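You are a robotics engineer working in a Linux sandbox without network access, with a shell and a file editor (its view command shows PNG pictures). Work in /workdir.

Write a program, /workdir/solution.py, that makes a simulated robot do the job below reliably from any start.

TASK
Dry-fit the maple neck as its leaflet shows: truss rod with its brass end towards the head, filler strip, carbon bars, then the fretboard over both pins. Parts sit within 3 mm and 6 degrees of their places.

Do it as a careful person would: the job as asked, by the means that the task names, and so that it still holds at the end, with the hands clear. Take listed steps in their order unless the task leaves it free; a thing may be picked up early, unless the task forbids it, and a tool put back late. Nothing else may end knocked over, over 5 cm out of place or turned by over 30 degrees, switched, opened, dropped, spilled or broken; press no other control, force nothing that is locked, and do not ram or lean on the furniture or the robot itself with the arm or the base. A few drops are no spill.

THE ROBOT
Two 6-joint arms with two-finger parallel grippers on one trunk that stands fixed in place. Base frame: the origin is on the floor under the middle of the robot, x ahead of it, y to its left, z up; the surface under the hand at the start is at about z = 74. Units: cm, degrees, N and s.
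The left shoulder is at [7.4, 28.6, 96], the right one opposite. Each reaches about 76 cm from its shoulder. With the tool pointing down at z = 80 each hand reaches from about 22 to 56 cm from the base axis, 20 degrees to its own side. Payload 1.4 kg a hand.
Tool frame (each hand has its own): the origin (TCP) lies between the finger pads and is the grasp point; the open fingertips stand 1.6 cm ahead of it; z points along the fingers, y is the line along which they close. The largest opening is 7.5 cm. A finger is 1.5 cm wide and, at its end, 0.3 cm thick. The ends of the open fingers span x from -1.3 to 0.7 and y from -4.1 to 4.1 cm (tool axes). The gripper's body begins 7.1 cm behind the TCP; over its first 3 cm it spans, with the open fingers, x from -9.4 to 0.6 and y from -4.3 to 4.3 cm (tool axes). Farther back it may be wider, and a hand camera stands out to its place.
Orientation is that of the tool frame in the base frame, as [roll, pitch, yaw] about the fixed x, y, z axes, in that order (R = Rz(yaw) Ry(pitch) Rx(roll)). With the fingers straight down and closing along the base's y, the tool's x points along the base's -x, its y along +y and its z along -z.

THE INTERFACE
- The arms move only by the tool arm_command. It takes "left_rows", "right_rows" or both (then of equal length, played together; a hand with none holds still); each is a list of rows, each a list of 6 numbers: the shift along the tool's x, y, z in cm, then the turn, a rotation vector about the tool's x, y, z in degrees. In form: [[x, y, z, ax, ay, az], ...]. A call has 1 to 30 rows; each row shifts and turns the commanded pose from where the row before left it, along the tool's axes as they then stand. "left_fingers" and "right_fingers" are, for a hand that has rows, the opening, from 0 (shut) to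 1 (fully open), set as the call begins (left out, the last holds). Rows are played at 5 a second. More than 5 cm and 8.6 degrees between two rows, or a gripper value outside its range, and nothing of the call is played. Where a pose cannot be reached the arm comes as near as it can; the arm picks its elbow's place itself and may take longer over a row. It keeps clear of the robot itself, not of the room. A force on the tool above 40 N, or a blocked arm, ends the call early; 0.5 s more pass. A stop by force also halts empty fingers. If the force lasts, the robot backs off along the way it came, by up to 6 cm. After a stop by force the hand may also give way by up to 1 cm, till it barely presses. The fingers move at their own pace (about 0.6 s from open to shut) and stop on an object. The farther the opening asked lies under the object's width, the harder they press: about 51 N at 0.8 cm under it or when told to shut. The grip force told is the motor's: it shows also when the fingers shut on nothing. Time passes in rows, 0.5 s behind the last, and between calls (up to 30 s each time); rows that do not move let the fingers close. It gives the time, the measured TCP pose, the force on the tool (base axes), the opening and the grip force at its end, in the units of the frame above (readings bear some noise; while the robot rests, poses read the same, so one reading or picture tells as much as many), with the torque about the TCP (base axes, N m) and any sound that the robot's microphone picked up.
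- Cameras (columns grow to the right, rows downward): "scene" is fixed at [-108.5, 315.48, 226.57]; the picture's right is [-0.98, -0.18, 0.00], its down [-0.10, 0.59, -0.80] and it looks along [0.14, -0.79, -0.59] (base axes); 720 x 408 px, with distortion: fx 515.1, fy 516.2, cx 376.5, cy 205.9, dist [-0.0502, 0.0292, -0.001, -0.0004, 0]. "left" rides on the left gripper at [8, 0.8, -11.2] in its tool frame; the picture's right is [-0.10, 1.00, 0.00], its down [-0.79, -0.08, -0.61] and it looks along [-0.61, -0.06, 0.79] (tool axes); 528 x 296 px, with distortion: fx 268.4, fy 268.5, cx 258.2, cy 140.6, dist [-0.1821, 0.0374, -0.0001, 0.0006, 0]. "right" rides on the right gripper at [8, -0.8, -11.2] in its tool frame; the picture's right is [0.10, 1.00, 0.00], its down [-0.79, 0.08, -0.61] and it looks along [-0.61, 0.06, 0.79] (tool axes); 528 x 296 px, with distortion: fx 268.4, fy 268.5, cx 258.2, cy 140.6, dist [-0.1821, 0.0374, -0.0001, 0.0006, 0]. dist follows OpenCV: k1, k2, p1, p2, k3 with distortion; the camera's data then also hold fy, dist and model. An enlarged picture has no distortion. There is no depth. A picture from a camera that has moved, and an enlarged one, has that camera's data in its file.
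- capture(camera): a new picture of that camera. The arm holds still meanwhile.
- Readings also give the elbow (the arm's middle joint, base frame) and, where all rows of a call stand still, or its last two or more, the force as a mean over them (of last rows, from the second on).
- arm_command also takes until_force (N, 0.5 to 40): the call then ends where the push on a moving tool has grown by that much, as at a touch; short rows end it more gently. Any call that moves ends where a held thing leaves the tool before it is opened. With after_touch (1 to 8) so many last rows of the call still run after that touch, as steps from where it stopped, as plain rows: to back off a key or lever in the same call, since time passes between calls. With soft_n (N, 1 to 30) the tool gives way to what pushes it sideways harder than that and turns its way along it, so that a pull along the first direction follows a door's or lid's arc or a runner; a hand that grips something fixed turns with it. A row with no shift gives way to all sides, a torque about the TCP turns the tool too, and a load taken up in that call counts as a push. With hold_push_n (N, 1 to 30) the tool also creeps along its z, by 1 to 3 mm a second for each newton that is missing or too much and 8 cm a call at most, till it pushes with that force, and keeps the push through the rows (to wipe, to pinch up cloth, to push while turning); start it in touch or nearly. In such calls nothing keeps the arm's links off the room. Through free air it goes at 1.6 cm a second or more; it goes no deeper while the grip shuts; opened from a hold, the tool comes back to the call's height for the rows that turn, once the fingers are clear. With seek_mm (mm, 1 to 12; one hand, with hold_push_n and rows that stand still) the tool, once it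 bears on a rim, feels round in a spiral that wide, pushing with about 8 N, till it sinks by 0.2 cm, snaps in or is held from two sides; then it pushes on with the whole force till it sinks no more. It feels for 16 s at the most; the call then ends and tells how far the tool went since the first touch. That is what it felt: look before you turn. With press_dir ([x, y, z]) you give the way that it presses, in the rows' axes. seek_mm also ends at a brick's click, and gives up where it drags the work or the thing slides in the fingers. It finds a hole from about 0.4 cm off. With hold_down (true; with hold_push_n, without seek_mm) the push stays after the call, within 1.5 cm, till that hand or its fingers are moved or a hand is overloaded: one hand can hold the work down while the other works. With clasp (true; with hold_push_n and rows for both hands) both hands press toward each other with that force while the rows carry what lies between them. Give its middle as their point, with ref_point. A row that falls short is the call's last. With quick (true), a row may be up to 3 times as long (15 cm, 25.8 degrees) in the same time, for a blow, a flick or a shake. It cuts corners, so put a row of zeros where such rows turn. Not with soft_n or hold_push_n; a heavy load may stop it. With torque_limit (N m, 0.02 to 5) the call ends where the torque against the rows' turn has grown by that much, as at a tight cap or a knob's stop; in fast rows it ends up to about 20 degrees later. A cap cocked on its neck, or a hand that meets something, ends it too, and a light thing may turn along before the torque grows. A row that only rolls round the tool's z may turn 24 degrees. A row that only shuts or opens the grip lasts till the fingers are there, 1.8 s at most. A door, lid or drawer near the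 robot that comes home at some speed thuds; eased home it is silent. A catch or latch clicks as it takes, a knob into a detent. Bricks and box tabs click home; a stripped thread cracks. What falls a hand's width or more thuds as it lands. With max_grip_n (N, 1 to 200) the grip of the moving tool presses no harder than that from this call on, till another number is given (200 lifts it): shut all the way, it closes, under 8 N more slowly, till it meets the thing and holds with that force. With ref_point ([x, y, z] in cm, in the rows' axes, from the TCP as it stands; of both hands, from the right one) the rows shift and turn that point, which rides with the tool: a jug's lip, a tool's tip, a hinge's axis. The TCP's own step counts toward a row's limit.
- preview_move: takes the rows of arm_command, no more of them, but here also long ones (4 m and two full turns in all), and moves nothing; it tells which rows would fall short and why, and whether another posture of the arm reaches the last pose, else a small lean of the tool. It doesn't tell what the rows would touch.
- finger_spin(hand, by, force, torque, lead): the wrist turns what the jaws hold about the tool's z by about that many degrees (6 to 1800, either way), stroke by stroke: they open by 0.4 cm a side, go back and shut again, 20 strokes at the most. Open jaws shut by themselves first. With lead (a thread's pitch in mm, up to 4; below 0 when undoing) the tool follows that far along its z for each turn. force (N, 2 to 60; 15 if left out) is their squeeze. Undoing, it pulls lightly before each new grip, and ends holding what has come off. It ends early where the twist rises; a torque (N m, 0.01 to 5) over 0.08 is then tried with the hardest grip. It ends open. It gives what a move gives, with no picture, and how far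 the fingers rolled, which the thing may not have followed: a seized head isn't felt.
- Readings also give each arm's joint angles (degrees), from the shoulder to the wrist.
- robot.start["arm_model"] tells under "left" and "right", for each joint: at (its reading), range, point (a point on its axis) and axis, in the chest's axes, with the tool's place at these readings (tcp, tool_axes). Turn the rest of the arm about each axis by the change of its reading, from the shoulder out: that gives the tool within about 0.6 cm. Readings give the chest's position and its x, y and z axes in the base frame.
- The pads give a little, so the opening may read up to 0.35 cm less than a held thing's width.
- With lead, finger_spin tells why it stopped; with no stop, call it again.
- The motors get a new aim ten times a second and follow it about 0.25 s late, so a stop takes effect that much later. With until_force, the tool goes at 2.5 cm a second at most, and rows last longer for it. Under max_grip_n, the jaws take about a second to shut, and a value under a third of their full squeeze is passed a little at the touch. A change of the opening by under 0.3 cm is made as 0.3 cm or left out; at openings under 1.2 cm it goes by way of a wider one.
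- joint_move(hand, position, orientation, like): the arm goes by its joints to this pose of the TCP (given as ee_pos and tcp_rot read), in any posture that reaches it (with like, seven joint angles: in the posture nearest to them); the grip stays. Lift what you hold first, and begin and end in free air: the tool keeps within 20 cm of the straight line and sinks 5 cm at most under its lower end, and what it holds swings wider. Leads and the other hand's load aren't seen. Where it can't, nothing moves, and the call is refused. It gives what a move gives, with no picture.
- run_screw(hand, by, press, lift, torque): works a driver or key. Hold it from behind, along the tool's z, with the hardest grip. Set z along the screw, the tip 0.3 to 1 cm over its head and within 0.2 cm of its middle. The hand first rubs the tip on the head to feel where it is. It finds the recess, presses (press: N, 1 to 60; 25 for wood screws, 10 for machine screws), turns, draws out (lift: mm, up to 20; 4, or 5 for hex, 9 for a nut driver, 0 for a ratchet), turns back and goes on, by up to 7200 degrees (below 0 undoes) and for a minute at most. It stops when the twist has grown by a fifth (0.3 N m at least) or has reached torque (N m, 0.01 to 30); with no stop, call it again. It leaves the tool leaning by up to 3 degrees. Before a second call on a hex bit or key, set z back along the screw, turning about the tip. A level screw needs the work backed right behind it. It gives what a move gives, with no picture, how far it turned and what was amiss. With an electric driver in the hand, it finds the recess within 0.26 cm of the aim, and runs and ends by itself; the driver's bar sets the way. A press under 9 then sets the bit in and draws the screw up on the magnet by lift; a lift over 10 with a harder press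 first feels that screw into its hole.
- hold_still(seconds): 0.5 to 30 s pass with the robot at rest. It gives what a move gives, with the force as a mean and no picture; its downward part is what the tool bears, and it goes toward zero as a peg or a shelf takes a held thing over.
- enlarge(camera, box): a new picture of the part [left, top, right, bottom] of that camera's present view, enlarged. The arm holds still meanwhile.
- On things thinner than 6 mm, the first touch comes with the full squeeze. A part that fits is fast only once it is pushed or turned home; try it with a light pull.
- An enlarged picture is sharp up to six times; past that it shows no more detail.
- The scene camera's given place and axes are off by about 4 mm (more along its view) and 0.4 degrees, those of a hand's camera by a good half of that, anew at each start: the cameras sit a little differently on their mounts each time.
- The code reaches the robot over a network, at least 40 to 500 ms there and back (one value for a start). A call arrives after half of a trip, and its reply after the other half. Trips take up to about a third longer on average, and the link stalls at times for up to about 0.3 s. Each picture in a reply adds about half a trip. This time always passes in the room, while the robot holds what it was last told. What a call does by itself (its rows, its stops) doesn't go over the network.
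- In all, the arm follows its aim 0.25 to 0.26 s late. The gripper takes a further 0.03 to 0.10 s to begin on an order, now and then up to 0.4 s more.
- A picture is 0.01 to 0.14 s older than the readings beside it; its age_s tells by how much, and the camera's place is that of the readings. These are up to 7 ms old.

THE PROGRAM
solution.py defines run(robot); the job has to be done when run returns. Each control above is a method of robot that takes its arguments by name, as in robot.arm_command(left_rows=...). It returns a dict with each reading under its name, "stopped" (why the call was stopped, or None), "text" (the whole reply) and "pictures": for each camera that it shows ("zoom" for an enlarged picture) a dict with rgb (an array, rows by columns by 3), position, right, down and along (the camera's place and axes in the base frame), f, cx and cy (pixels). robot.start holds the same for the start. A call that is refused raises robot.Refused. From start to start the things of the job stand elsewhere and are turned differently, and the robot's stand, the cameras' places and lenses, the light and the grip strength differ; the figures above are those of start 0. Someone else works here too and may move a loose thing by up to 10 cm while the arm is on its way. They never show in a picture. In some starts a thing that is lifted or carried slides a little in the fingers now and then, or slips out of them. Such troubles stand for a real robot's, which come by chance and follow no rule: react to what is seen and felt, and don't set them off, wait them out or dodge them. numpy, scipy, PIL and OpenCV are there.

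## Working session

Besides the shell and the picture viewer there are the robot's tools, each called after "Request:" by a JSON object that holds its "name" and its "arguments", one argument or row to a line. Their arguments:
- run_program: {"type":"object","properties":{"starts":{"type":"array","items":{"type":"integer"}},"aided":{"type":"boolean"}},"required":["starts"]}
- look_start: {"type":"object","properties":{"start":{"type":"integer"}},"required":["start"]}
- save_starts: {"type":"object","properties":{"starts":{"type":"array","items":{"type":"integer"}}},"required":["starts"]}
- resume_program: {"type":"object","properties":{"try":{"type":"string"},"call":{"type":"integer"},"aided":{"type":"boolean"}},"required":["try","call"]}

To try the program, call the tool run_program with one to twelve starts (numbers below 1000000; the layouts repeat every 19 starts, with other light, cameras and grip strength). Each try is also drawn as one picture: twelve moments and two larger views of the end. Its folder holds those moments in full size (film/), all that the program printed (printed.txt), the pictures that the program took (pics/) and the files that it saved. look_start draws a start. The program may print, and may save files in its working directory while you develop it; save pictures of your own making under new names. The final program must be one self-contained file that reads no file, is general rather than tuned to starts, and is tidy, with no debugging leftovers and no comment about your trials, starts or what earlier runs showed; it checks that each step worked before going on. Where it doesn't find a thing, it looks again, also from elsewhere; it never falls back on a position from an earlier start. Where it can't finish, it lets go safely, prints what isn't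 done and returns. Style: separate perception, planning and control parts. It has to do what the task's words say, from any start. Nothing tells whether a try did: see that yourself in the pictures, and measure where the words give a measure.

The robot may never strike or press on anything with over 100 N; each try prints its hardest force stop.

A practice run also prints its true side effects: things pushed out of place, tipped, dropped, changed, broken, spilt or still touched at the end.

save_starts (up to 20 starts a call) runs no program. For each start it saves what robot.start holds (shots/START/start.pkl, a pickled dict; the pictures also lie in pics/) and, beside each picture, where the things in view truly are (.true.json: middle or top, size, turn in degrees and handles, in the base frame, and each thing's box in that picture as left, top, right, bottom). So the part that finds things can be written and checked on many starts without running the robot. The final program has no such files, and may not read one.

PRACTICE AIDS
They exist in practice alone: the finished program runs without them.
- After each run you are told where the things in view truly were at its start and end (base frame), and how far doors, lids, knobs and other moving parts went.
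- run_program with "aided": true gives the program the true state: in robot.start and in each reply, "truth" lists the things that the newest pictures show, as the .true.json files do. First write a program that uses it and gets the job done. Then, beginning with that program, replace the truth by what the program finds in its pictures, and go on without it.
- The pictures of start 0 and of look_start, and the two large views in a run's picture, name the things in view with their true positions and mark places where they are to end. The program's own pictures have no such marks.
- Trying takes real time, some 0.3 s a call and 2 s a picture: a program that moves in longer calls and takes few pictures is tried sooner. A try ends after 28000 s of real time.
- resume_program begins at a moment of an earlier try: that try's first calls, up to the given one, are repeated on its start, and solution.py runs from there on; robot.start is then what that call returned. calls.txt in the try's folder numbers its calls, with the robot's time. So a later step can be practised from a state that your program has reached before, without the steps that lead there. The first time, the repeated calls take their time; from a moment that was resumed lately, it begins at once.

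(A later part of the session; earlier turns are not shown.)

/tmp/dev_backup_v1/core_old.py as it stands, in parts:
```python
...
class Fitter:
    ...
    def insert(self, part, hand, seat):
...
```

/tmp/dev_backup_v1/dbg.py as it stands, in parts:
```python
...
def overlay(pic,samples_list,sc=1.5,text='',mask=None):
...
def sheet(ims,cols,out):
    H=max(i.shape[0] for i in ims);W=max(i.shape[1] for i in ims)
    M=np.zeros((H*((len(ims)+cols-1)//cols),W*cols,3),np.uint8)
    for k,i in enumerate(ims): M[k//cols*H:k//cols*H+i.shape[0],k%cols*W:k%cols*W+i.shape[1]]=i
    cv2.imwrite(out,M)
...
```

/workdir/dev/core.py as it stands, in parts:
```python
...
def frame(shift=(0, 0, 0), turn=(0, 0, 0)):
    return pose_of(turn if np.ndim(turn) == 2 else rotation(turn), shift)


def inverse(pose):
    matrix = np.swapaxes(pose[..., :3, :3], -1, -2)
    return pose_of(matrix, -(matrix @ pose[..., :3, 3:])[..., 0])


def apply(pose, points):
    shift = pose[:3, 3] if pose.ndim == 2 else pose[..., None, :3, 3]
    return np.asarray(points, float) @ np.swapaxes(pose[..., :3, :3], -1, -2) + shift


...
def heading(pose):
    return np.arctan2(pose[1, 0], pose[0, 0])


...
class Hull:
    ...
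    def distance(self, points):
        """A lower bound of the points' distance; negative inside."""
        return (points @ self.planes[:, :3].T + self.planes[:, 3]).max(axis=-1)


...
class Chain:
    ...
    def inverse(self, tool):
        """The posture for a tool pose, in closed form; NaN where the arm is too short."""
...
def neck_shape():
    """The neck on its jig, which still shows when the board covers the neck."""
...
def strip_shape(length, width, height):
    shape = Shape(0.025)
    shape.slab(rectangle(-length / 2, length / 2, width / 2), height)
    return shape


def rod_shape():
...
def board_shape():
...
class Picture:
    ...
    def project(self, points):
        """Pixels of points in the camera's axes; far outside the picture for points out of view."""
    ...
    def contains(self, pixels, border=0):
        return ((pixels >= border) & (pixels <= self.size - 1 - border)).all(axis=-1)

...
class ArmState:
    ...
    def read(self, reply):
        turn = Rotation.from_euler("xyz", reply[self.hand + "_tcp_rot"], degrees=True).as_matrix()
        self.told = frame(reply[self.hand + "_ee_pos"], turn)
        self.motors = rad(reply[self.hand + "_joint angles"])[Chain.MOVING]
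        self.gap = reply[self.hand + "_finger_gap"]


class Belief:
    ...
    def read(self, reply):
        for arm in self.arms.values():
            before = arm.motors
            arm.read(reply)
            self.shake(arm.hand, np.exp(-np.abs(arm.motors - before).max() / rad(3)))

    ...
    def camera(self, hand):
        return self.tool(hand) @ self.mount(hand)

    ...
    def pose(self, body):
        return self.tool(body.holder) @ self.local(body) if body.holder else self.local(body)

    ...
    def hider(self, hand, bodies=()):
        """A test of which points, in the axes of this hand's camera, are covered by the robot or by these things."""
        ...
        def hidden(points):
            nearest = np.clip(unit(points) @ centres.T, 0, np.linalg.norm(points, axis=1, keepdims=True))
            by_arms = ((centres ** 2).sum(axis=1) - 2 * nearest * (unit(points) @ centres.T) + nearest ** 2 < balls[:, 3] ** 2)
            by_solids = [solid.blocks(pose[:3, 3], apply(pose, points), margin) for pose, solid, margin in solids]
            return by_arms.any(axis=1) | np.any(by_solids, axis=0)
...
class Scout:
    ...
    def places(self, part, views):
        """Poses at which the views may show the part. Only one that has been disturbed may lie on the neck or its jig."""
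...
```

View /workdir/v/s.png

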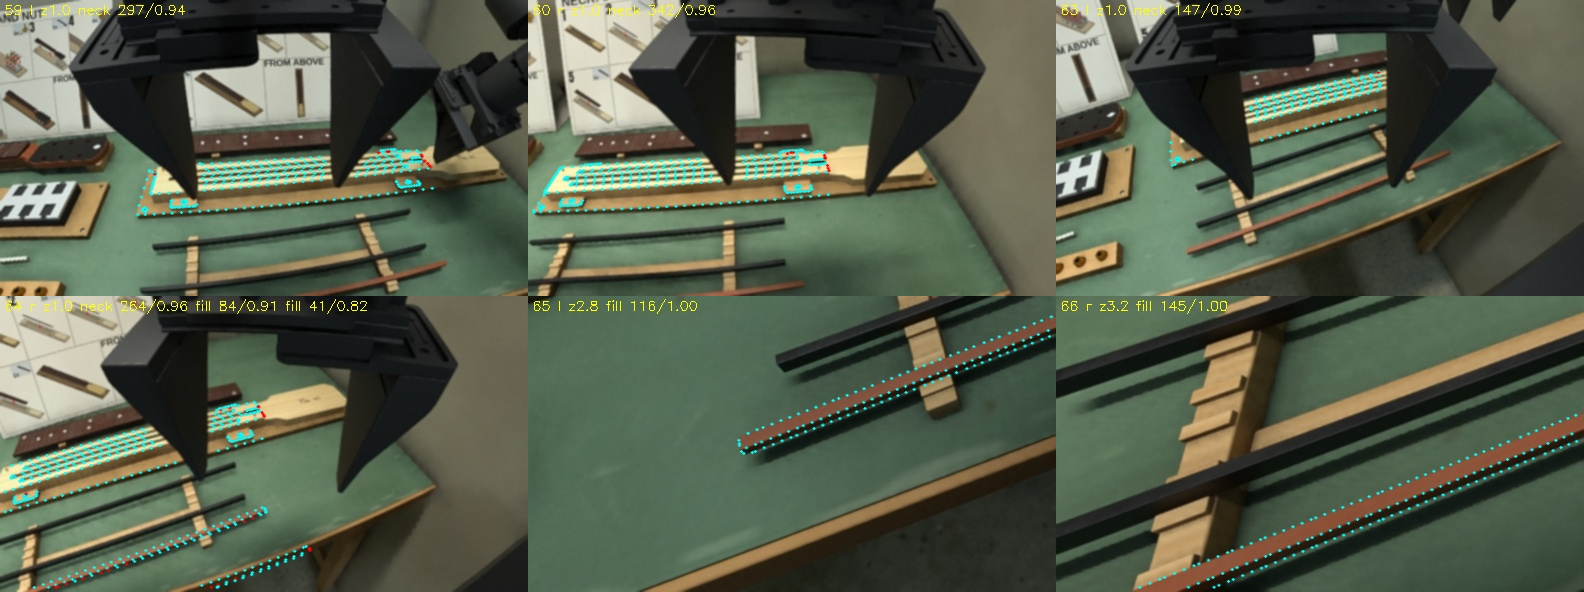

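```bash
cd /workdir/dev; cat > ds.py <<'E'
import sys,glob,pickle,copy; sys.path.insert(0,'/workdir/dev')
import numpy as np, cv2, core
from core import *
from dbg import *
np.set_printoptions(suppress=True,linewidth=170,precision=2)
core.say=core.tell=lambda *a:None
FILES=sorted(glob.glob('/tmp/ds/*.pkl'))
SH={'neck':neck_shape(),'rod':rod_shape(),'filler':strip_shape(40.6,.6,.6),'bar':strip_shape(37,.5,.95),'board':board_shape()}
def load(i):
    d=pickle.load(open(FILES[i],'rb'))
    for s in d['survey']+[s for r in d['shots'] for s in r if s]:
        h,p,B=s; p.rgb=p.rgb.astype(np.float32); B.arms[h].picture=p
        for b in B.bodies: b.shape=SH[b.kind]
    return d
def desc(i,d):
    t=d['truth']; N=d['neck']; c=apply(inverse(N),np.array(t['centre'],float)); out=-np.sign(inverse(N)[1,3])
    return f"{i} {d['kind']} x {c[0]:.0f} out {c[1]*out:.1f} z {t['centre'][2]-74:.2f} yaw {(t['yaw']-np.degrees(heading(N))+90)%180-90:.0f} tilt {t['tilt']} n{len(d['shots'])}"
if __name__=='__main__':
    if len(sys.argv)==1:
        for i in range(len(FILES)): print(desc(i,load(i)))
    else:
        ims=[]
        for i in map(int,sys.argv[1:]):
            d=load(i)
            for r in (d['shots']+[[None]*3]*3)[:3]:
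                s=r[1] or r[2]; ims.append(overlay(s[1],[],.75,desc(i,d)) if s else np.zeros((10,10,3),np.uint8))
            s=d['shots'][0][0]; ims.append(overlay(s[1],[],.75,''))
        sheet(ims,4,'/workdir/v/s.png')
E
python3 ds.py | paste - - | column -t -s$'\t'; python3 -c "
from ds import *
print(load(3)['truth'])"
```

```text
{'name': 'carbon bar', 'centre': [43.6, 0.2, 74.5], 'size': [37.0, 0.5, 1.0], 'yaw': -90.0, 'tilt': 0, 'foot_top_z': [74.0, 74.9]}bash: column: command not found
```

```bash
cd /workdir/dev; python3 ds.py | paste - - -
```

```text
0 rod x -1 out -6.2 z 0.50 yaw -2 tilt 0 n3	1 filler x -0 out -12.9 z 1.50 yaw -6 tilt 0 n3	2 bar x 1 out -8.1 z 0.20 yaw -1 tilt 90 n3
3 bar x 1 out -4.6 z 0.50 yaw -1 tilt 0 n3	4 board x 6 out 6.1 z 2.50 yaw -2 tilt 16 n3	5 rod x 8 out -8.5 z 0.50 yaw -8 tilt 0 n3
6 filler x 7 out -14.6 z 1.60 yaw -12 tilt 45 n3	7 bar x 9 out -9.3 z 0.50 yaw -7 tilt 0 n3	8 bar x 9 out -9.2 z 0.50 yaw -7 tilt 0 n3
9 board x 1 out 7.4 z 1.40 yaw -2 tilt 24 n3	10 rod x 5 out -15.2 z 1.70 yaw -7 tilt 22 n3	11 filler x 0 out -7.1 z 0.30 yaw -1 tilt 0 n3
12 bar x 2 out -13.6 z 1.70 yaw -7 tilt 180 n3	13 bar x 2 out -5.1 z 2.60 yaw -3 tilt 0 n3	14 board x 2 out 3.8 z 2.80 yaw -3 tilt 24 n3
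15 rod x 0 out -0.3 z 3.90 yaw 1 tilt 0 n3	16 filler x -2 out -1.8 z 3.70 yaw 1 tilt 0 n3	17 bar x -3 out -5.6 z 0.50 yaw 0 tilt 0 n3
18 bar x -2 out -3.5 z 2.30 yaw 3 tilt 90 n3	19 board x -2 out 7.8 z 0.30 yaw 0 tilt 0 n3	20 rod x 6 out -6.4 z 0.40 yaw -3 tilt 90 n3
21 filler x 4 out -5.3 z 1.40 yaw -3 tilt 90 n3	22 bar x 4 out -4.3 z 2.00 yaw 0 tilt 90 n3	23 bar x 3 out -6.6 z 1.10 yaw -1 tilt 0 n3
24 board x 1 out 6.0 z 1.60 yaw -0 tilt 32 n3	25 rod x 3 out -0.5 z 3.90 yaw -1 tilt 0 n3	26 filler x 0 out 0.3 z 2.10 yaw -1 tilt 0 n3
27 bar x 6 out -6.1 z 0.20 yaw 2 tilt 90 n3	28 bar x 3 out -5.4 z 0.50 yaw 1 tilt 180 n3	29 board x 8 out 6.1 z 2.30 yaw -2 tilt 7 n3
30 rod x 1 out -4.2 z 2.60 yaw -0 tilt 0 n3	31 filler x -1 out -8.6 z 0.30 yaw -0 tilt 90 n3	32 bar x -1 out -3.4 z 3.10 yaw 1 tilt 24 n3
33 bar x 2 out -7.3 z 0.20 yaw -0 tilt 90 n3	34 board x 2 out 8.0 z 2.00 yaw -7 tilt 2 n3	35 rod x 6 out -9.1 z 0.50 yaw 5 tilt 0 n3
36 filler x 6 out -13.7 z 1.80 yaw 6 tilt 0 n3	37 bar x 0 out -1.0 z 2.30 yaw 0 tilt 0 n3	38 bar x 6 out -12.4 z 1.60 yaw 6 tilt 74 n3
39 board x 2 out 5.5 z 2.00 yaw 1 tilt 12 n3	40 rod x 5 out -7.7 z 0.40 yaw 1 tilt 90 n3	41 filler x 2 out -7.9 z 1.00 yaw -1 tilt 0 n3
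42 bar x 0 out -0.9 z 3.40 yaw 0 tilt 2 n3	43 bar x 1 out -3.4 z 2.60 yaw 1 tilt 0 n3	44 board x 1 out 7.4 z 1.60 yaw 2 tilt 10 n3
45 rod x 1 out -11.2 z 1.50 yaw -6 tilt 90 n3	46 filler x 2 out -12.8 z 1.80 yaw -3 tilt 0 n3	47 bar x -2 out -0.8 z 3.90 yaw 1 tilt 0 n3
48 board x -2 out 6.9 z 1.50 yaw 3 tilt 29 n3	49 rod x 3 out -6.3 z 0.40 yaw 5 tilt 90 n3	50 filler x 5 out -8.4 z 0.30 yaw 6 tilt 0 n3
51 bar x 5 out -5.3 z 0.70 yaw 2 tilt 83 n3	52 bar x 5 out -5.3 z 0.70 yaw 2 tilt 90 n3	53 board x -1 out 6.9 z 2.00 yaw 2 tilt 11 n3
54 rod x 8 out -4.3 z 2.00 yaw 4 tilt 6 n3	55 filler x 8 out -7.3 z 0.30 yaw 2 tilt 0 n3	56 bar x 8 out -6.6 z 2.30 yaw 19 tilt 98 n3
57 bar x 8 out -5.4 z 3.20 yaw -7 tilt 7 n3	58 board x 1 out 11.5 z 1.20 yaw -0 tilt 159 n3	
```

```bash
cd /workdir/dev; python3 ds.py 2 13 20 24
```

```text
(no output)
```

View /workdir/v/s.png

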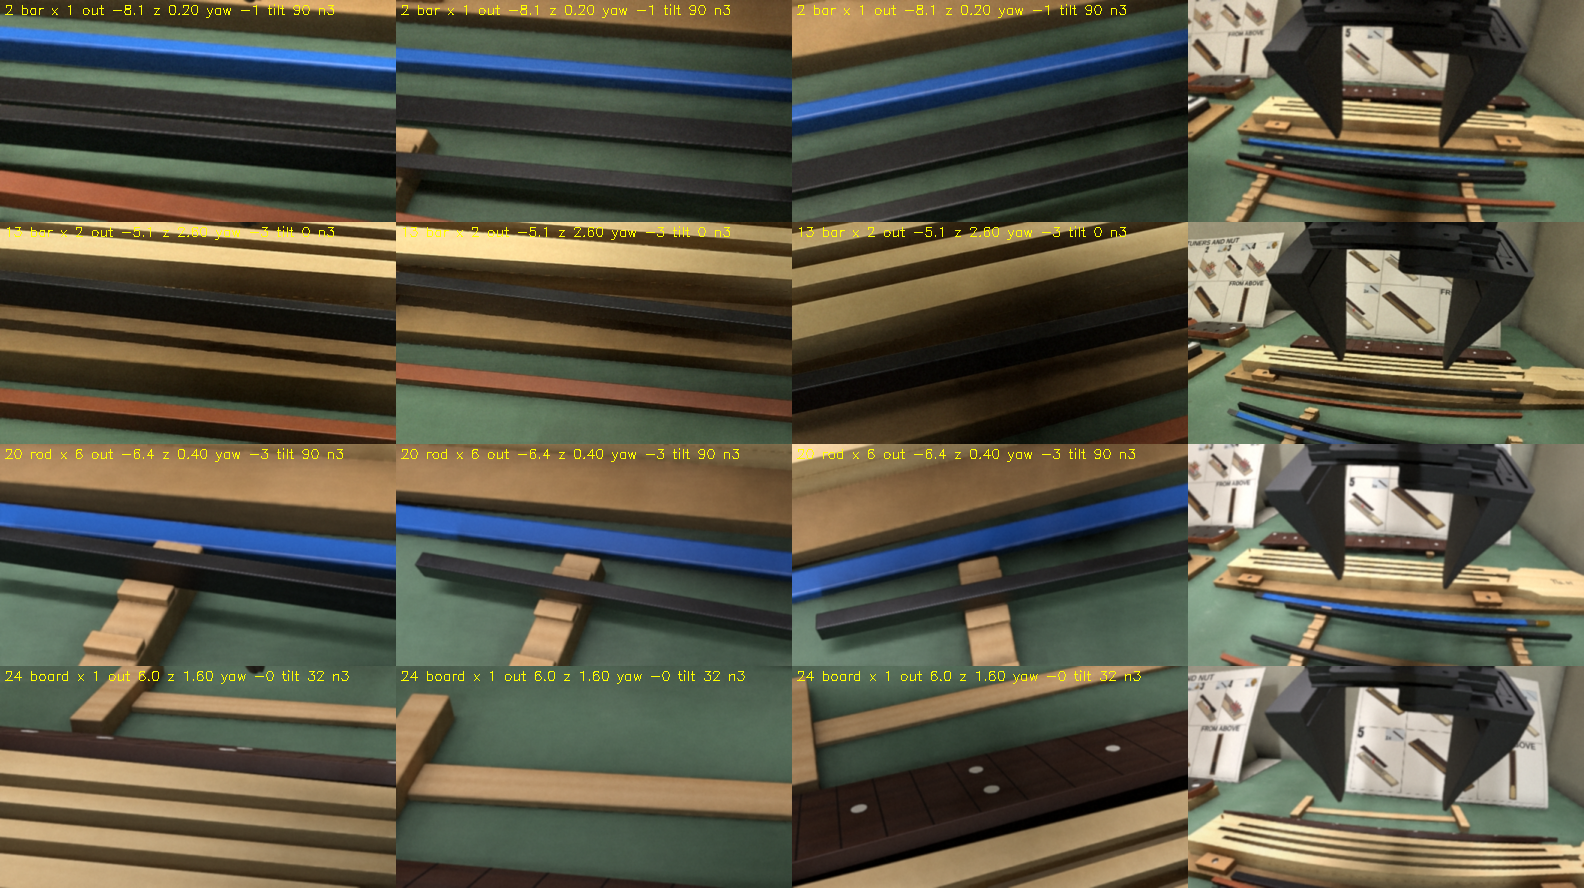

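```bash
cd /workdir/dev; cat > xs.py <<'E'
from ds import *
SIZE={'rod':(43.3,.62,.95),'filler':(40.6,.6,.6),'bar':(37,.5,.95),'board':(46,5.25,.6)}
NECKS=np.array([(44,0,-90),(38.2,-31.1,-135),(49,-10,-90),(49,-5,-90),(38.2,17,-45),(45.2,17,-45),(54,-10,-90),(54,0,-90),(44,-15,-90),(49,0,-90),(44,-10,-90),(44,-5,-90)])
def truth_pose(d):
    N=d['neck']; n=NECKS[np.argmin(np.hypot(*(NECKS[:,:2]-N[:2,3]).T))]; T=frame((*n[:2],77.4),rad(n[2])*Z_AXIS)
    return N@inverse(T)@frame(d['truth']['centre'],rad(d['truth']['yaw'])*Z_AXIS)

def tone(kind, red, green, blue):
    """How much a log colour is like that of this kind of part, from 0 to 1."""
    rating = {"rod": (blue - red - 0.15) / 0.3,
              "filler": np.minimum(red - green - 0.3, 0.42 - (green - blue)) / 0.12,
              "bar": np.minimum((0.2 - np.abs(red - green)) / 0.08, np.minimum((blue - green + 0.2) / 0.1, (4.7 - green) / 0.4)),
              "board": np.minimum((red - green - 0.04) / 0.1, np.minimum((blue - green + 0.3) / 0.12, (4.6 - green) / 0.4))}[kind]
    return np.clip(rating, 0, 1)

class CrossSection:
    """Votes of pictures on how a long part lies at one place along it: for each roll, z and y of its middle."""

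    CELL, ROLLS = 0.04, rad(np.arange(-90, 90, 5))

    def __init__(self, part, pose, width):
        self.kind, self.pose = part.kind, pose
        self.places = np.arange(-3 - width / 2, 3 + width / 2, self.CELL) + 1j * np.arange(-0.5, 6.5, self.CELL)[:, None]
        self.corners = np.outer(np.exp(1j * self.ROLLS), np.array([1, 1, -1, -1]) * width + np.array([1j, -1j, -1j, 1j]) * part.height) / 2
        self.votes = np.zeros((len(self.ROLLS), *self.places.shape), np.float32)

    def points(self, places, x=0.0):
        return apply(self.pose, np.stack(np.broadcast_arrays(x, places.real, places.imag), axis=-1))

    def at(self, layer, shift):
        warp = np.c_[np.eye(2), (shift.real / self.CELL, shift.imag / self.CELL)]
        return cv2.warpAffine(layer, warp, layer.shape[::-1], flags=cv2.INTER_LINEAR | cv2.WARP_INVERSE_MAP)

    def add(self, picture, camera, hidden):
        eye = complex(*(inverse(self.pose) @ camera)[1:3, 3]) ; ahead = 2j - eye
        across = np.arange(-7, 7, 0.02)
        x = np.linspace(-2.5, 2.5, 21)[:, None]
        slants = rad(np.arange(-5, 5.1, 1))[:, None, None]
        lines = apply(inverse(camera), self.points(2j + 1j * ahead / abs(ahead) * (across + slants * x), x))
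        pixels = picture.project(lines)
        colours = np.log(np.median(picture.colours(pixels), axis=1) + 10)
        steps = np.linalg.norm(np.roll(colours, 3, axis=1) - np.roll(colours, -3, axis=1), axis=2) * picture.contains(pixels, 3).all(axis=1)
        best = steps.argmax(axis=0); step = steps.max(axis=0)
        peak = (step >= np.roll(step, 1)) & (step > np.roll(step, -1))
        edges = np.convolve(peak * step ** 2 / (step ** 2 + 0.2 ** 2), np.exp(-0.5 * (np.arange(-9, 10) / 3) ** 2), "same").clip(0, 1)
        tones = tone(self.kind, *colours[len(slants) // 2].T)
        seen = picture.contains(pixels[len(slants) // 2], 3).all(axis=0)
        ray = (self.places - eye) / ahead
        column = np.clip(np.rint((ray.imag / ray.real * abs(ahead) - across[0]) / 0.02).astype(int), 0, len(across) - 1)
        coarse = self.places[::4, ::4]
        covered = hidden(apply(inverse(camera), self.points(coarse)).reshape(-1, 3)).reshape(coarse.shape)
        known = seen[column] & (cv2.resize(covered.astype(np.float32), self.places.shape[::-1]) < 0.5)
        edges, tones = (np.float32((values[column] - 0.4) * known) for values in (edges, tones))
        self.dbg.append((edges, tones))
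        for votes, corners in zip(self.votes, self.corners):
            seen_as = corners / ahead
            first, last, nearest = corners[[seen_as.imag.argmin(), seen_as.imag.argmax(), seen_as.real.argmin()]]
            votes += self.at(edges, first) + self.at(edges, last)
            if min(abs(((nearest - side) / ahead).imag) for side in (first, last)) * abs(ahead) > 0.1:
                votes += 0.5 * np.maximum(self.at(edges, nearest), 0)
            inside = np.linspace(first, last, 11)[1:-1]
            votes += 1.5 * np.mean([self.at(tones, place) for place in inside], axis=0)

def run(i,show=False):
    d=load(i); B0=d['shots'][0][0][2]; part=B0.bodies[1+d['k']]; pose=d['pose'].copy(); pose[2,3]=TABLE_Z
    N=d['neck']; T=truth_pose(d)
    if part.kind=='board' and pose[:3,0]@N[:3,0]<0: flip=-1
    else: flip=1
    secs=[CrossSection(part,pose@frame(x*X_AXIS),part.width-(0.028*x*flip if part.kind=='board' else 0)) for x in (-9,9)]
    for s in secs: s.dbg=[]
    for row in d['shots']:
        for s,shot in zip(secs,row[1:]):
            if shot: h,p,B=shot; s.add(p,B.camera(h),B.hider(h,[B.bodies[0]]))
    for s in secs:
        wood=B0.bodies[0].shape.solids
        gap=np.min([w.distance(apply(inverse(N),s.points(s.places))) for w in wood]+[s.places.imag],axis=0).astype(np.float32)
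        for votes,corners in zip(s.votes,s.corners):
            votes-=10*np.clip(-0.1-np.min([s.at(gap,c) for c in corners],axis=0),0,1)
    tot=sum(s.votes.reshape(len(s.ROLLS),-1).max(axis=1) for s in secs); k=tot.argmax()
    P=[s.places.ravel()[s.votes[k].argmax()] for s in secs]
    Q=np.array([s.points(np.array(p)) for s,p in zip(secs,P)]); loc=apply(inverse(T),Q)
    roll=np.degrees(secs[0].ROLLS[k]); tl=d['truth']['tilt']; m=90 if part.kind=='filler' else 180
    er=min(abs((s*roll-tl+m/2)%m-m/2) for s in (1,-1))
    alt=tot[np.abs((np.degrees(secs[0].ROLLS)-roll+m/2)%m-m/2)>25].max()
    bad=er>12 or np.abs(loc[:,1]).max()>.4 or abs(loc[:,2].mean())>.3
    print('BAD' if bad else '   ',desc(i,d),'| roll',round(roll),'y',loc[:,1],'z',loc[:,2],f'score {tot[k]:.1f} alt {alt:.1f}')
    ims=[]
    if show:
      for row in d['shots']:
        for s,p0,shot in list(zip(secs,P,row[1:]))[show-1:show]:
            if not shot: ims.append(np.zeros((9,9,3),np.uint8)); continue
            h,p,B=shot; im=p.rgb.clip(0,255).astype(np.uint8)[...,::-1].copy()
            cv2.polylines(im,[np.int32(p.project(apply(inverse(B.camera(h)),s.points(p0+s.corners[k]))))],True,(0,255,255),1)
            im=cv2.resize(im[::-1,::-1],None,fx=.75,fy=.75); cv2.putText(im,desc(i,d),(4,14),0,.45,(0,255,255),1); ims.append(im)
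      ims.append(overlay(d['shots'][1][0][1],[],.75,''))
    return ims
if __name__=='__main__':
    if len(sys.argv)>2: sheet([im for i in sys.argv[2:] for im in run(int(i),int(sys.argv[1]))],4,'/workdir/v/s.png')
    else:
        for i in range(len(FILES)): run(i)
E
time python3 xs.py
```

```text
    0 rod x -1 out -6.2 z 0.50 yaw -2 tilt 0 n3 | roll 0 y [0.21 0.05] z [-0.15 -0.06] score 9.4 alt 7.7
BAD 1 filler x -0 out -12.9 z 1.50 yaw -6 tilt 0 n3 | roll -55 y [1.81 0.06] z [-0.82  0.34] score 5.3 alt 5.2
BAD 2 bar x 1 out -8.1 z 0.20 yaw -1 tilt 90 n3 | roll 50 y [-0.1  -0.19] z [0.44 0.44] score 11.7 alt 10.8
BAD 3 bar x 1 out -4.6 z 0.50 yaw -1 tilt 0 n3 | roll 25 y [0.03 0.07] z [0.38 0.31] score 8.7 alt 8.2
    4 board x 6 out 6.1 z 2.50 yaw -2 tilt 16 n3 | roll -20 y [ 0.06 -0.01] z [0.18 0.11] score 6.3 alt 5.0
BAD 5 rod x 8 out -8.5 z 0.50 yaw -8 tilt 0 n3 | roll 45 y [-0.39 -0.11] z [0.57 0.29] score 11.0 alt 10.7
BAD 6 filler x 7 out -14.6 z 1.60 yaw -12 tilt 45 n3 | roll -5 y [-0.27 -0.5 ] z [-1.12 -0.8 ] score 5.0 alt 4.9
BAD 7 bar x 9 out -9.3 z 0.50 yaw -7 tilt 0 n3 | roll 35 y [0.13 0.37] z [0.31 0.04] score 7.7 alt 7.1
    8 bar x 9 out -9.2 z 0.50 yaw -7 tilt 0 n3 | roll 0 y [-0.15  0.1 ] z [ 0.35 -0.  ] score 6.9 alt 6.9
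BAD 9 board x 1 out 7.4 z 1.40 yaw -2 tilt 24 n3 | roll 35 y [0.5  0.14] z [-0.6  -0.28] score 5.1 alt 5.1
    10 rod x 5 out -15.2 z 1.70 yaw -7 tilt 22 n3 | roll 25 y [-0.06 -0.38] z [-0.03  0.61] score 10.2 alt 8.5
BAD 11 filler x 0 out -7.1 z 0.30 yaw -1 tilt 0 n3 | roll -85 y [ 0.15 -0.28] z [-0.06  0.66] score 5.1 alt 4.5
    12 bar x 2 out -13.6 z 1.70 yaw -7 tilt 180 n3 | roll 5 y [0.11 0.01] z [-0.18  0.03] score 10.7 alt 10.3
    13 bar x 2 out -5.1 z 2.60 yaw -3 tilt 0 n3 | roll 5 y [-0.1   0.07] z [ 0.17 -0.03] score 9.1 alt 7.9
BAD 14 board x 2 out 3.8 z 2.80 yaw -3 tilt 24 n3 | roll -20 y [ 0.06 -0.41] z [0.13 0.25] score 5.6 alt 4.1
    15 rod x 0 out -0.3 z 3.90 yaw 1 tilt 0 n3 | roll 0 y [0.06 0.05] z [0.05 0.05] score 11.9 alt 10.4
BAD 16 filler x -2 out -1.8 z 3.70 yaw 1 tilt 0 n3 | roll -85 y [-0.07 -0.61] z [0.13 1.56] score 7.2 alt 6.8
    17 bar x -3 out -5.6 z 0.50 yaw 0 tilt 0 n3 | roll 0 y [-0.02  0.09] z [-0.03  0.  ] score 9.5 alt 8.9
BAD 18 bar x -2 out -3.5 z 2.30 yaw 3 tilt 90 n3 | roll 50 y [ 0.08 -0.06] z [0.33 0.25] score 11.8 alt 11.2
BAD 19 board x -2 out 7.8 z 0.30 yaw 0 tilt 0 n3 | roll -10 y [-0.22 -0.03] z [0.72 0.55] score 7.8 alt 6.3
BAD 20 rod x 6 out -6.4 z 0.40 yaw -3 tilt 90 n3 | roll 40 y [ 0.03 -0.01] z [0.2  0.24] score 11.7 alt 11.2
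    21 filler x 4 out -5.3 z 1.40 yaw -3 tilt 90 n3 | roll -80 y [ 0.04 -0.  ] z [ 0.49 -0.59] score 8.7 alt 7.7
BAD 22 bar x 4 out -4.3 z 2.00 yaw 0 tilt 90 n3 | roll 50 y [-0.04 -0.18] z [0.13 0.69] score 12.1 alt 11.8
BAD 23 bar x 3 out -6.6 z 1.10 yaw -1 tilt 0 n3 | roll 45 y [2.39 0.43] z [ 0.67 -0.  ] score 11.0 alt 10.5
    24 board x 1 out 6.0 z 1.60 yaw -0 tilt 32 n3 | roll -25 y [-0.05 -0.28] z [-0.25 -0.25] score 7.0 alt 5.3
    25 rod x 3 out -0.5 z 3.90 yaw -1 tilt 0 n3 | roll 0 y [-0.02 -0.04] z [0.02 0.02] score 12.4 alt 12.2
BAD 26 filler x 0 out 0.3 z 2.10 yaw -1 tilt 0 n3 | roll -75 y [-1.95 -0.28] z [3.58 2.5 ] score 3.5 alt 3.2
    27 bar x 6 out -6.1 z 0.20 yaw 2 tilt 90 n3 | roll -90 y [-0.    0.12] z [-0. -0.] score 12.8 alt 12.4
BAD 28 bar x 3 out -5.4 z 0.50 yaw 1 tilt 180 n3 | roll 80 y [-1.32  0.03] z [-0.26 -0.02] score 12.8 alt 12.6
BAD 29 board x 8 out 6.1 z 2.30 yaw -2 tilt 7 n3 | roll -15 y [-0.21  1.49] z [ 0.13 -0.55] score 8.0 alt 6.9
BAD 30 rod x 1 out -4.2 z 2.60 yaw -0 tilt 0 n3 | roll 45 y [-0.09  0.13] z [-0.19 -0.27] score 12.4 alt 11.8
    31 filler x -1 out -8.6 z 0.30 yaw -0 tilt 90 n3 | roll -85 y [ 0.05 -0.02] z [-0. -0.] score 7.7 alt 5.9
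    32 bar x -1 out -3.4 z 3.10 yaw 1 tilt 24 n3 | roll -20 y [0.02 0.21] z [ 0.24 -0.28] score 10.7 alt 10.1
BAD 33 bar x 2 out -7.3 z 0.20 yaw -0 tilt 90 n3 | roll 50 y [0.03 0.03] z [0.3  0.22] score 12.1 alt 10.5
    34 board x 2 out 8.0 z 2.00 yaw -7 tilt 2 n3 | roll -5 y [ 0.17 -0.01] z [-0.18  0.49] score 8.4 alt 7.3
BAD 35 rod x 6 out -9.1 z 0.50 yaw 5 tilt 0 n3 | roll 50 y [-0.15 -0.26] z [0.3  0.74] score 8.4 alt 6.5
    36 filler x 6 out -13.7 z 1.80 yaw 6 tilt 0 n3 | roll -85 y [0.12 0.01] z [0.12 0.12] score 4.6 alt 3.8
BAD 37 bar x 0 out -1.0 z 2.30 yaw 0 tilt 0 n3 | roll -20 y [-1.05 -1.74] z [2.21 3.13] score 3.5 alt 3.1
BAD 38 bar x 6 out -12.4 z 1.60 yaw 6 tilt 74 n3 | roll 10 y [-0.67 -0.36] z [-0.13  1.  ] score 6.7 alt 6.5
BAD 39 board x 2 out 5.5 z 2.00 yaw 1 tilt 12 n3 | roll 65 y [1.22 1.18] z [-2.46 -2.42] score 3.8 alt 3.7
BAD 40 rod x 5 out -7.7 z 0.40 yaw 1 tilt 90 n3 | roll 40 y [-0.01 -0.06] z [0.09 0.13] score 12.2 alt 12.1
    41 filler x 2 out -7.9 z 1.00 yaw -1 tilt 0 n3 | roll -85 y [-0.09  0.06] z [ 0.02 -0.1 ] score 10.2 alt 8.9
BAD 42 bar x 0 out -0.9 z 3.40 yaw 0 tilt 2 n3 | roll 25 y [-0.2  -0.26] z [0.61 1.25] score 8.0 alt 6.5
BAD 43 bar x 1 out -3.4 z 2.60 yaw 1 tilt 0 n3 | roll 25 y [0.25 0.42] z [-0.27 -0.39] score 10.4 alt 9.4
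BAD 44 board x 1 out 7.4 z 1.60 yaw 2 tilt 10 n3 | roll -15 y [0.62 0.12] z [ 0.23 -0.13] score 9.2 alt 7.5
    45 rod x 1 out -11.2 z 1.50 yaw -6 tilt 90 n3 | roll -85 y [-0.06 -0.15] z [0.15 0.11] score 13.4 alt 12.2
    46 filler x 2 out -12.8 z 1.80 yaw -3 tilt 0 n3 | roll -85 y [-0.22  0.05] z [ 0.44 -0.12] score 8.1 alt 6.7
    47 bar x -2 out -0.8 z 3.90 yaw 1 tilt 0 n3 | roll 0 y [0.06 0.  ] z [0.02 0.03] score 7.7 alt 6.8
BAD 48 board x -2 out 6.9 z 1.50 yaw 3 tilt 29 n3 | roll -30 y [ 0.34 -0.57] z [0.04 0.4 ] score 5.3 alt 4.0
    49 rod x 3 out -6.3 z 0.40 yaw 5 tilt 90 n3 | roll -90 y [ 0.07 -0.17] z [-0.17  0.03] score 9.5 alt 8.4
BAD 50 filler x 5 out -8.4 z 0.30 yaw 6 tilt 0 n3 | roll -80 y [ 0.01 -2.43] z [0.01 2.02] score 3.7 alt 3.1
    51 bar x 5 out -5.3 z 0.70 yaw 2 tilt 83 n3 | roll -90 y [-0.06 -0.08] z [-0.23  0.29] score 7.1 alt 6.7
BAD 52 bar x 5 out -5.3 z 0.70 yaw 2 tilt 90 n3 | roll -85 y [-0.11 -2.25] z [-0.23 -0.47] score 8.9 alt 8.8
    53 board x -1 out 6.9 z 2.00 yaw 2 tilt 11 n3 | roll -10 y [0.13 0.07] z [-0.08  0.  ] score 5.4 alt 3.9
    54 rod x 8 out -4.3 z 2.00 yaw 4 tilt 6 n3 | roll -5 y [0.13 0.03] z [-0.72  0.8 ] score 10.2 alt 9.4
BAD 55 filler x 8 out -7.3 z 0.30 yaw 2 tilt 0 n3 | roll -5 y [2.85 2.88] z [0.89 1.49] score 3.1 alt 2.9
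BAD 56 bar x 8 out -6.6 z 2.30 yaw 19 tilt 98 n3 | roll -45 y [0.02 0.05] z [-0.78  1.38] score 11.2 alt 10.5
BAD 57 bar x 8 out -5.4 z 3.20 yaw -7 tilt 7 n3 | roll 15 y [0.02 2.68] z [-0.76 -0.29] score 9.2 alt 8.9
BAD 58 board x 1 out 11.5 z 1.20 yaw -0 tilt 159 n3 | roll 20 y [-1.38  0.19] z [ 1.78 -0.14] score 6.9 alt 5.3
real	0m36.635s
user	0m35.660s
sys	0m1.389s
```

```bash
cd /workdir/dev; cat > xc.py <<'E'
from xs import *
rows={}
for i in range(len(FILES)):
    d=load(i); T=truth_pose(d)
    if abs(d['truth']['foot_top_z'][1]-d['truth']['foot_top_z'][0])>1.2 and d['kind']!='board' or i in(26,37): continue
    for v,row in enumerate(d['shots']):
        h,p,B=row[0]; lg=np.log(p.rgb[::4,::4]+10).reshape(-1,3); g=(lg[:,1]>lg[:,0]-.02)&(lg@[.5,-1,.5]<-.1); ref=np.median(lg[g],axis=0)
        for x,shot in zip((-9,9),row[1:]):
            if not shot: continue
            h,p,B=shot; xs=x*np.sign(T[:3,0]@d['pose'][:3,0])+np.linspace(-2,2,9); P=apply(inverse(B.camera(h))@T,np.outer(xs,X_AXIS))
            if B.hider(h,[B.bodies[0]])(P).any(): continue
            c=np.median(np.log(p.colours(p.project(P))+10),axis=0); rows.setdefault((d['kind'],v),[]).append(np.r_[c[0]-c[1],c[2]-c[1],c[1],(c-ref)@[1,-1,0],(c-ref)@[0,-1,1],(c-ref)[1]])
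for k in sorted(rows): print(k,len(rows[k]),*[np.percentile(np.array(rows[k])[:,j],[10,50,90]) for j in range(6)])
E
python3 xc.py
```

```text
('bar', 0) 30 [-0.18 -0.01  0.16] [-0.31 -0.12  0.  ] [3.12 3.62 4.25] [0.01 0.18 0.28] [0.   0.12 0.21] [-1.7  -1.32 -0.5 ]
('bar', 1) 30 [-0.11  0.02  0.07] [-0.22 -0.04  0.02] [3.44 3.88 4.25] [0.06 0.19 0.22] [0.08 0.18 0.22] [-1.27 -0.95 -0.57]
('bar', 2) 30 [-0.16  0.03  0.12] [-0.3  -0.06  0.  ] [3.43 3.7  3.99] [0.03 0.21 0.29] [-0.    0.16  0.21] [-1.44 -1.09 -0.81]
('board', 0) 24 [0.22 0.29 0.36] [-0.27 -0.17 -0.13] [3.87 4.03 4.32] [0.38 0.48 0.52] [0.   0.05 0.11] [-0.97 -0.84 -0.5 ]
('board', 1) 24 [0.22 0.29 0.36] [-0.28 -0.18 -0.14] [3.72 3.92 4.27] [0.41 0.48 0.54] [0.01 0.04 0.09] [-1.13 -0.9  -0.6 ]
('board', 2) 21 [0.23 0.31 0.37] [-0.28 -0.2  -0.15] [3.51 3.99 4.21] [0.46 0.5  0.55] [-0.02  0.03  0.07] [-1.29 -0.85 -0.68]
('filler', 0) 19 [0.25 0.45 0.57] [-0.54 -0.36 -0.25] [3.71 4.07 4.74] [0.44 0.64 0.75] [-0.32 -0.13  0.02] [-1.1  -0.55 -0.11]
('filler', 1) 20 [0.44 0.51 0.56] [-0.43 -0.35 -0.25] [4.19 4.36 4.73] [0.63 0.69 0.72] [-0.16 -0.11 -0.02] [-0.58 -0.38 -0.1 ]
('filler', 2) 17 [0.46 0.54 0.58] [-0.47 -0.4  -0.31] [3.96 4.33 4.67] [0.6  0.72 0.75] [-0.21 -0.17 -0.05] [-0.81 -0.42 -0.04]
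('rod', 0) 20 [-0.74 -0.58 -0.24] [0.32 0.52 0.61] [3.93 4.3  4.74] [-0.56 -0.4  -0.07] [0.54 0.76 0.8 ] [-1.1  -0.54 -0.05]
('rod', 1) 20 [-0.6  -0.5  -0.34] [0.39 0.52 0.58] [4.23 4.51 4.77] [-0.44 -0.32 -0.24] [0.69 0.75 0.78] [-0.58 -0.29 -0.02]
('rod', 2) 18 [-0.72 -0.64 -0.33] [0.41 0.54 0.61] [4.27 4.51 4.73] [-0.54 -0.47 -0.17] [0.67 0.78 0.81] [-0.55 -0.28 -0.1 ]
```

```bash
cd /workdir/dev; python3 - <<'E'
s=open('xs.py').read()
a=s.index('def tone('); b=s.index('class CrossSection')
s=s[:a]+'''TINTS = {"rod": (-0.4, 0.74, 0.3), "filler": (0.68, -0.12, 0.12), "bar": (0.19, 0.16, 0.1), "board": (0.48, 0.04, 0.1)}
def tone(kind, red, green, blue):
    r,b,w=TINTS[kind]
    return np.exp(-0.5*(np.hypot(red-green-r,blue-green-b)/w)**4)
def table_colour(p):
    lg=np.log(p.rgb[::4,::4]+10).reshape(-1,3); g=(lg[:,1]>lg[:,0]-.02)&(lg@[.5,-1,.5]<-.1); return np.median(lg[g],axis=0)
import os
W=eval(os.environ.get('W','{}'))
'''+s[b:]
s=s.replace('def add(self, picture, camera, hidden):','def add(self, picture, camera, hidden, table):').replace('*colours[len(slants) // 2].T)','*(colours[len(slants) // 2]-table).T)')
s=s.replace('B.hider(h,[B.bodies[0]]))','B.hider(h,[B.bodies[0]]),table_colour(row[0][1]))')
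s=s.replace('''            votes += 1.5 * np.mean([self.at(tones, place) for place in inside], axis=0)''','''            votes += W.get('in',1.5) * np.mean([self.at(tones, place) for place in inside], axis=0)
            beyond = 0.16 * (last - first) / abs(last - first)
            votes -= W.get('out',0.4) * (self.at(tones, first - beyond) + self.at(tones, last + beyond))''')
s=s.replace("votes += 0.5 * np.maximum","votes += W.get('inner',0.5) * np.maximum")
s=s.replace('''    tot=sum(s.votes.reshape(len(s.ROLLS),-1).max(axis=1) for s in secs); k=tot.argmax()
    P=[s.places.ravel()[s.votes[k].argmax()] for s in secs]''','''    ker=np.ones((111,51),np.uint8); R=secs[0].ROLLS
    for s in secs: s.votes-=np.float32(W.get('cen',.1)*s.places.real**2)
    J=np.array([a+cv2.dilate(b,ker) for a,b in zip(*(s.votes for s in secs))])
    pen=W.get('sq',1.5)*(np.minimum(np.abs(np.sin(2*R))/.5,1) if part.kind!='board' else 0*R+(np.abs(R)>rad(50))*2)
    tot=J.reshape(len(R),-1).max(axis=1)-pen; k=tot.argmax()
    P=[secs[0].places.ravel()[J[k].argmax()]]; e=secs[1].places-P[0]
    P.append(secs[1].places.ravel()[np.where((abs(e.real)<1.01)&(abs(e.imag)<2.21),secs[1].votes[k],-99).argmax()])''')
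s=s.replace("bad=er>12 or np.abs(loc[:,1]).max()>.4 or abs(loc[:,2].mean())>.3","bad=er>15 or np.abs(loc[:,1]).max()>.6 or abs(loc[:,2].mean())>.3")
s=s.replace("    print('BAD' if","    if bad or W.get('all'): print('BAD' if")
open('xs.py','w').write(s)
E
python3 xs.py
```

```text
BAD 1 filler x -0 out -12.9 z 1.50 yaw -6 tilt 0 n3 | roll -90 y [ 1.13 -0.06] z [-1.22  0.06] score 9.2 alt 6.9
BAD 3 bar x 1 out -4.6 z 0.50 yaw -1 tilt 0 n3 | roll 0 y [-0.21 -0.21] z [0.42 0.47] score 9.4 alt 8.2Traceback (most recent call last):
  File "/workdir/dev/xs.py", line 107, in <module>
    for i in range(len(FILES)): run(i)
                                ~~~^^^
  File "/workdir/dev/xs.py", line 83, in run
    J=np.array([a+cv2.dilate(b,ker) for a,b in zip(*(s.votes for s in secs))])
                ~^~~~~~~~~~~~~~~~~~
ValueError: operands could not be broadcast together with shapes (175,288) (175,275) 
```

```bash
cd /workdir/dev; sed -i 's/np.arange(-3 - width \/ 2, 3 + width \/ 2, self.CELL)/np.arange(-3 - part.width \/ 2, 3 + part.width \/ 2, self.CELL)/' xs.py; python3 xs.py
```

```text
BAD 1 filler x -0 out -12.9 z 1.50 yaw -6 tilt 0 n3 | roll -90 y [ 1.13 -0.06] z [-1.22  0.06] score 9.2 alt 6.9
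BAD 3 bar x 1 out -4.6 z 0.50 yaw -1 tilt 0 n3 | roll 0 y [-0.21 -0.21] z [0.42 0.47] score 9.4 alt 8.2
BAD 4 board x 6 out 6.1 z 2.50 yaw -2 tilt 16 n3 | roll -15 y [-0.01 -0.62] z [-0.06  0.67] score 8.1 alt 6.2
BAD 7 bar x 9 out -9.3 z 0.50 yaw -7 tilt 0 n3 | roll 0 y [-0.15 -1.91] z [0.27 1.04] score 11.7 alt 10.1
BAD 9 board x 1 out 7.4 z 1.40 yaw -2 tilt 24 n3 | roll 35 y [0.47 0.13] z [-0.6  -0.28] score 5.7 alt 5.5
BAD 10 rod x 5 out -15.2 z 1.70 yaw -7 tilt 22 n3 | roll -90 y [-0.46 -0.42] z [0.25 0.29] score 9.2 alt 9.1
BAD 16 filler x -2 out -1.8 z 3.70 yaw 1 tilt 0 n3 | roll -90 y [-0.03 -0.25] z [0.09 0.84] score 10.3 alt 9.1
BAD 18 bar x -2 out -3.5 z 2.30 yaw 3 tilt 90 n3 | roll 0 y [0.24 0.14] z [-0.07 -0.19] score 12.4 alt 12.1
BAD 19 board x -2 out 7.8 z 0.30 yaw 0 tilt 0 n3 | roll -10 y [-0.21 -0.07] z [0.72 0.59] score 9.8 alt 6.5
BAD 22 bar x 4 out -4.3 z 2.00 yaw 0 tilt 90 n3 | roll 0 y [-0.2   0.02] z [0.45 0.25] score 12.7 alt 12.2
BAD 26 filler x 0 out 0.3 z 2.10 yaw -1 tilt 0 n3 | roll 0 y [-0.39 -0.16] z [3.66 2.38] score 3.9 alt 3.0
BAD 29 board x 8 out 6.1 z 2.30 yaw -2 tilt 7 n3 | roll -10 y [-0.48 -0.08] z [0.09 0.61] score 8.4 alt 6.5
BAD 33 bar x 2 out -7.3 z 0.20 yaw -0 tilt 90 n3 | roll 0 y [-0.05 -0.25] z [0.42 0.78] score 11.2 alt 10.8
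BAD 35 rod x 6 out -9.1 z 0.50 yaw 5 tilt 0 n3 | roll 50 y [-0.15 -0.26] z [0.3  0.74] score 7.6 alt 7.2
BAD 37 bar x 0 out -1.0 z 2.30 yaw 0 tilt 0 n3 | roll -90 y [-1.05 -0.9 ] z [2.21 3.25] score 4.4 alt 3.7
BAD 38 bar x 6 out -12.4 z 1.60 yaw 6 tilt 74 n3 | roll 0 y [-0.27  0.16] z [ 0.87 -0.12] score 9.3 alt 8.6
BAD 39 board x 2 out 5.5 z 2.00 yaw 1 tilt 12 n3 | roll -20 y [ 0.14 -0.06] z [0.42 0.34] score 9.6 alt 6.5
BAD 42 bar x 0 out -0.9 z 3.40 yaw 0 tilt 2 n3 | roll -90 y [ 0.24 -0.06] z [0.41 1.09] score 7.9 alt 7.6
BAD 46 filler x 2 out -12.8 z 1.80 yaw -3 tilt 0 n3 | roll -90 y [-0.34 -0.03] z [ 0.64 -0.  ] score 13.4 alt 10.6
BAD 48 board x -2 out 6.9 z 1.50 yaw 3 tilt 29 n3 | roll -30 y [0.34 0.74] z [ 0.04 -0.6 ] score 5.6 alt 4.6
BAD 51 bar x 5 out -5.3 z 0.70 yaw 2 tilt 83 n3 | roll -90 y [-0.3  -0.04] z [0.41 0.25] score 8.4 alt 6.9
BAD 52 bar x 5 out -5.3 z 0.70 yaw 2 tilt 90 n3 | roll -90 y [-0.39 -0.09] z [0.45 0.25] score 9.5 alt 7.9
BAD 56 bar x 8 out -6.6 z 2.30 yaw 19 tilt 98 n3 | roll 0 y [1.18 0.57] z [0.66 2.02] score 9.2 alt 9.2
```

```bash
cd /workdir/dev; python3 xs.py 1 19 33 18 1 >/dev/null
```

```text
(no output)
```

View /workdir/v/s.png

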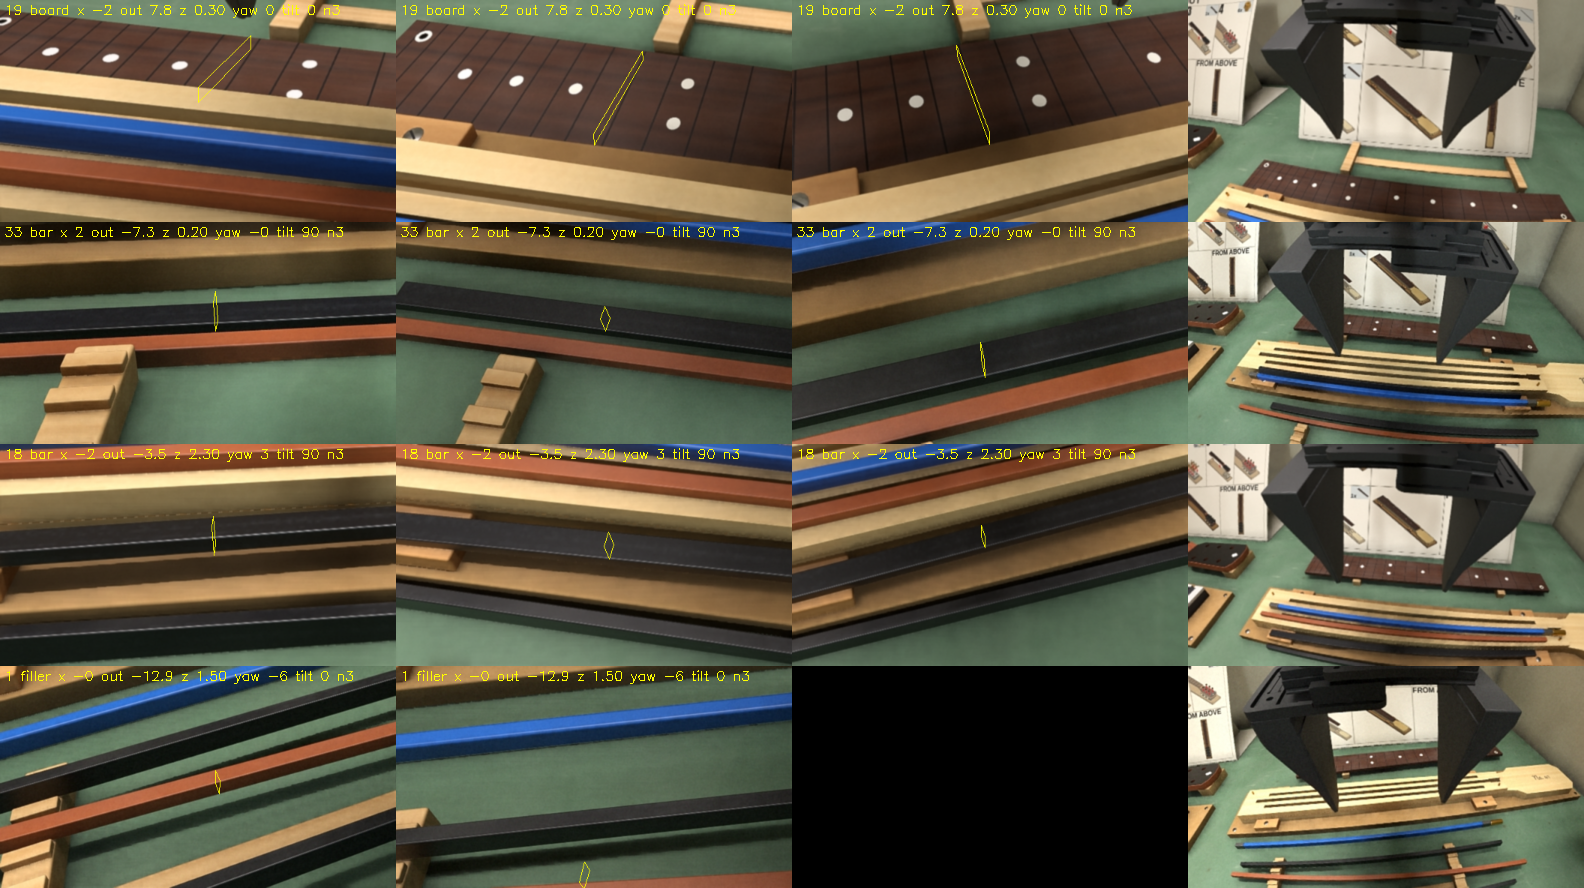

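```bash
cd /workdir/dev; cat > xd.py <<'E'
from xs import *
import xs
out=[]
for i in map(int,sys.argv[1:]):
    d=load(i); B0=d['shots'][0][0][2]; part=B0.bodies[1+d['k']]; pose=d['pose'].copy(); pose[2,3]=TABLE_Z
    for j,x in enumerate((-9,9)):
        s=CrossSection(part,pose@frame(x*X_AXIS),part.width); s.dbg=[]; an=[]
        for row in d['shots']:
            shot=row[1+j]
            if shot:
                h,p,B=shot; s.add(p,B.camera(h),B.hider(h,[B.bodies[0]]),table_colour(row[0][1])); e=(inverse(s.pose)@B.camera(h))[:3,3]; an.append(f'{h[0]}{np.degrees(np.arctan2(e[2],e[1])):.0f}')
        im=np.zeros((*s.places.shape,3))
        for c,(e,t) in enumerate(s.dbg): im[...,c]=(e+.4).clip(0,1)*200+(t+.4).clip(0,1)*55
        im=cv2.resize(np.uint8(im[::-1][60:]),None,fx=2.3,fy=2.3); cv2.putText(im,f'{i} {an}',(4,14),0,.45,(0,255,255),1); out.append(im)
sheet(out,4,'/workdir/v/s.png')
E
python3 xd.py 33 18 3 22
```

```text
(no output)
```

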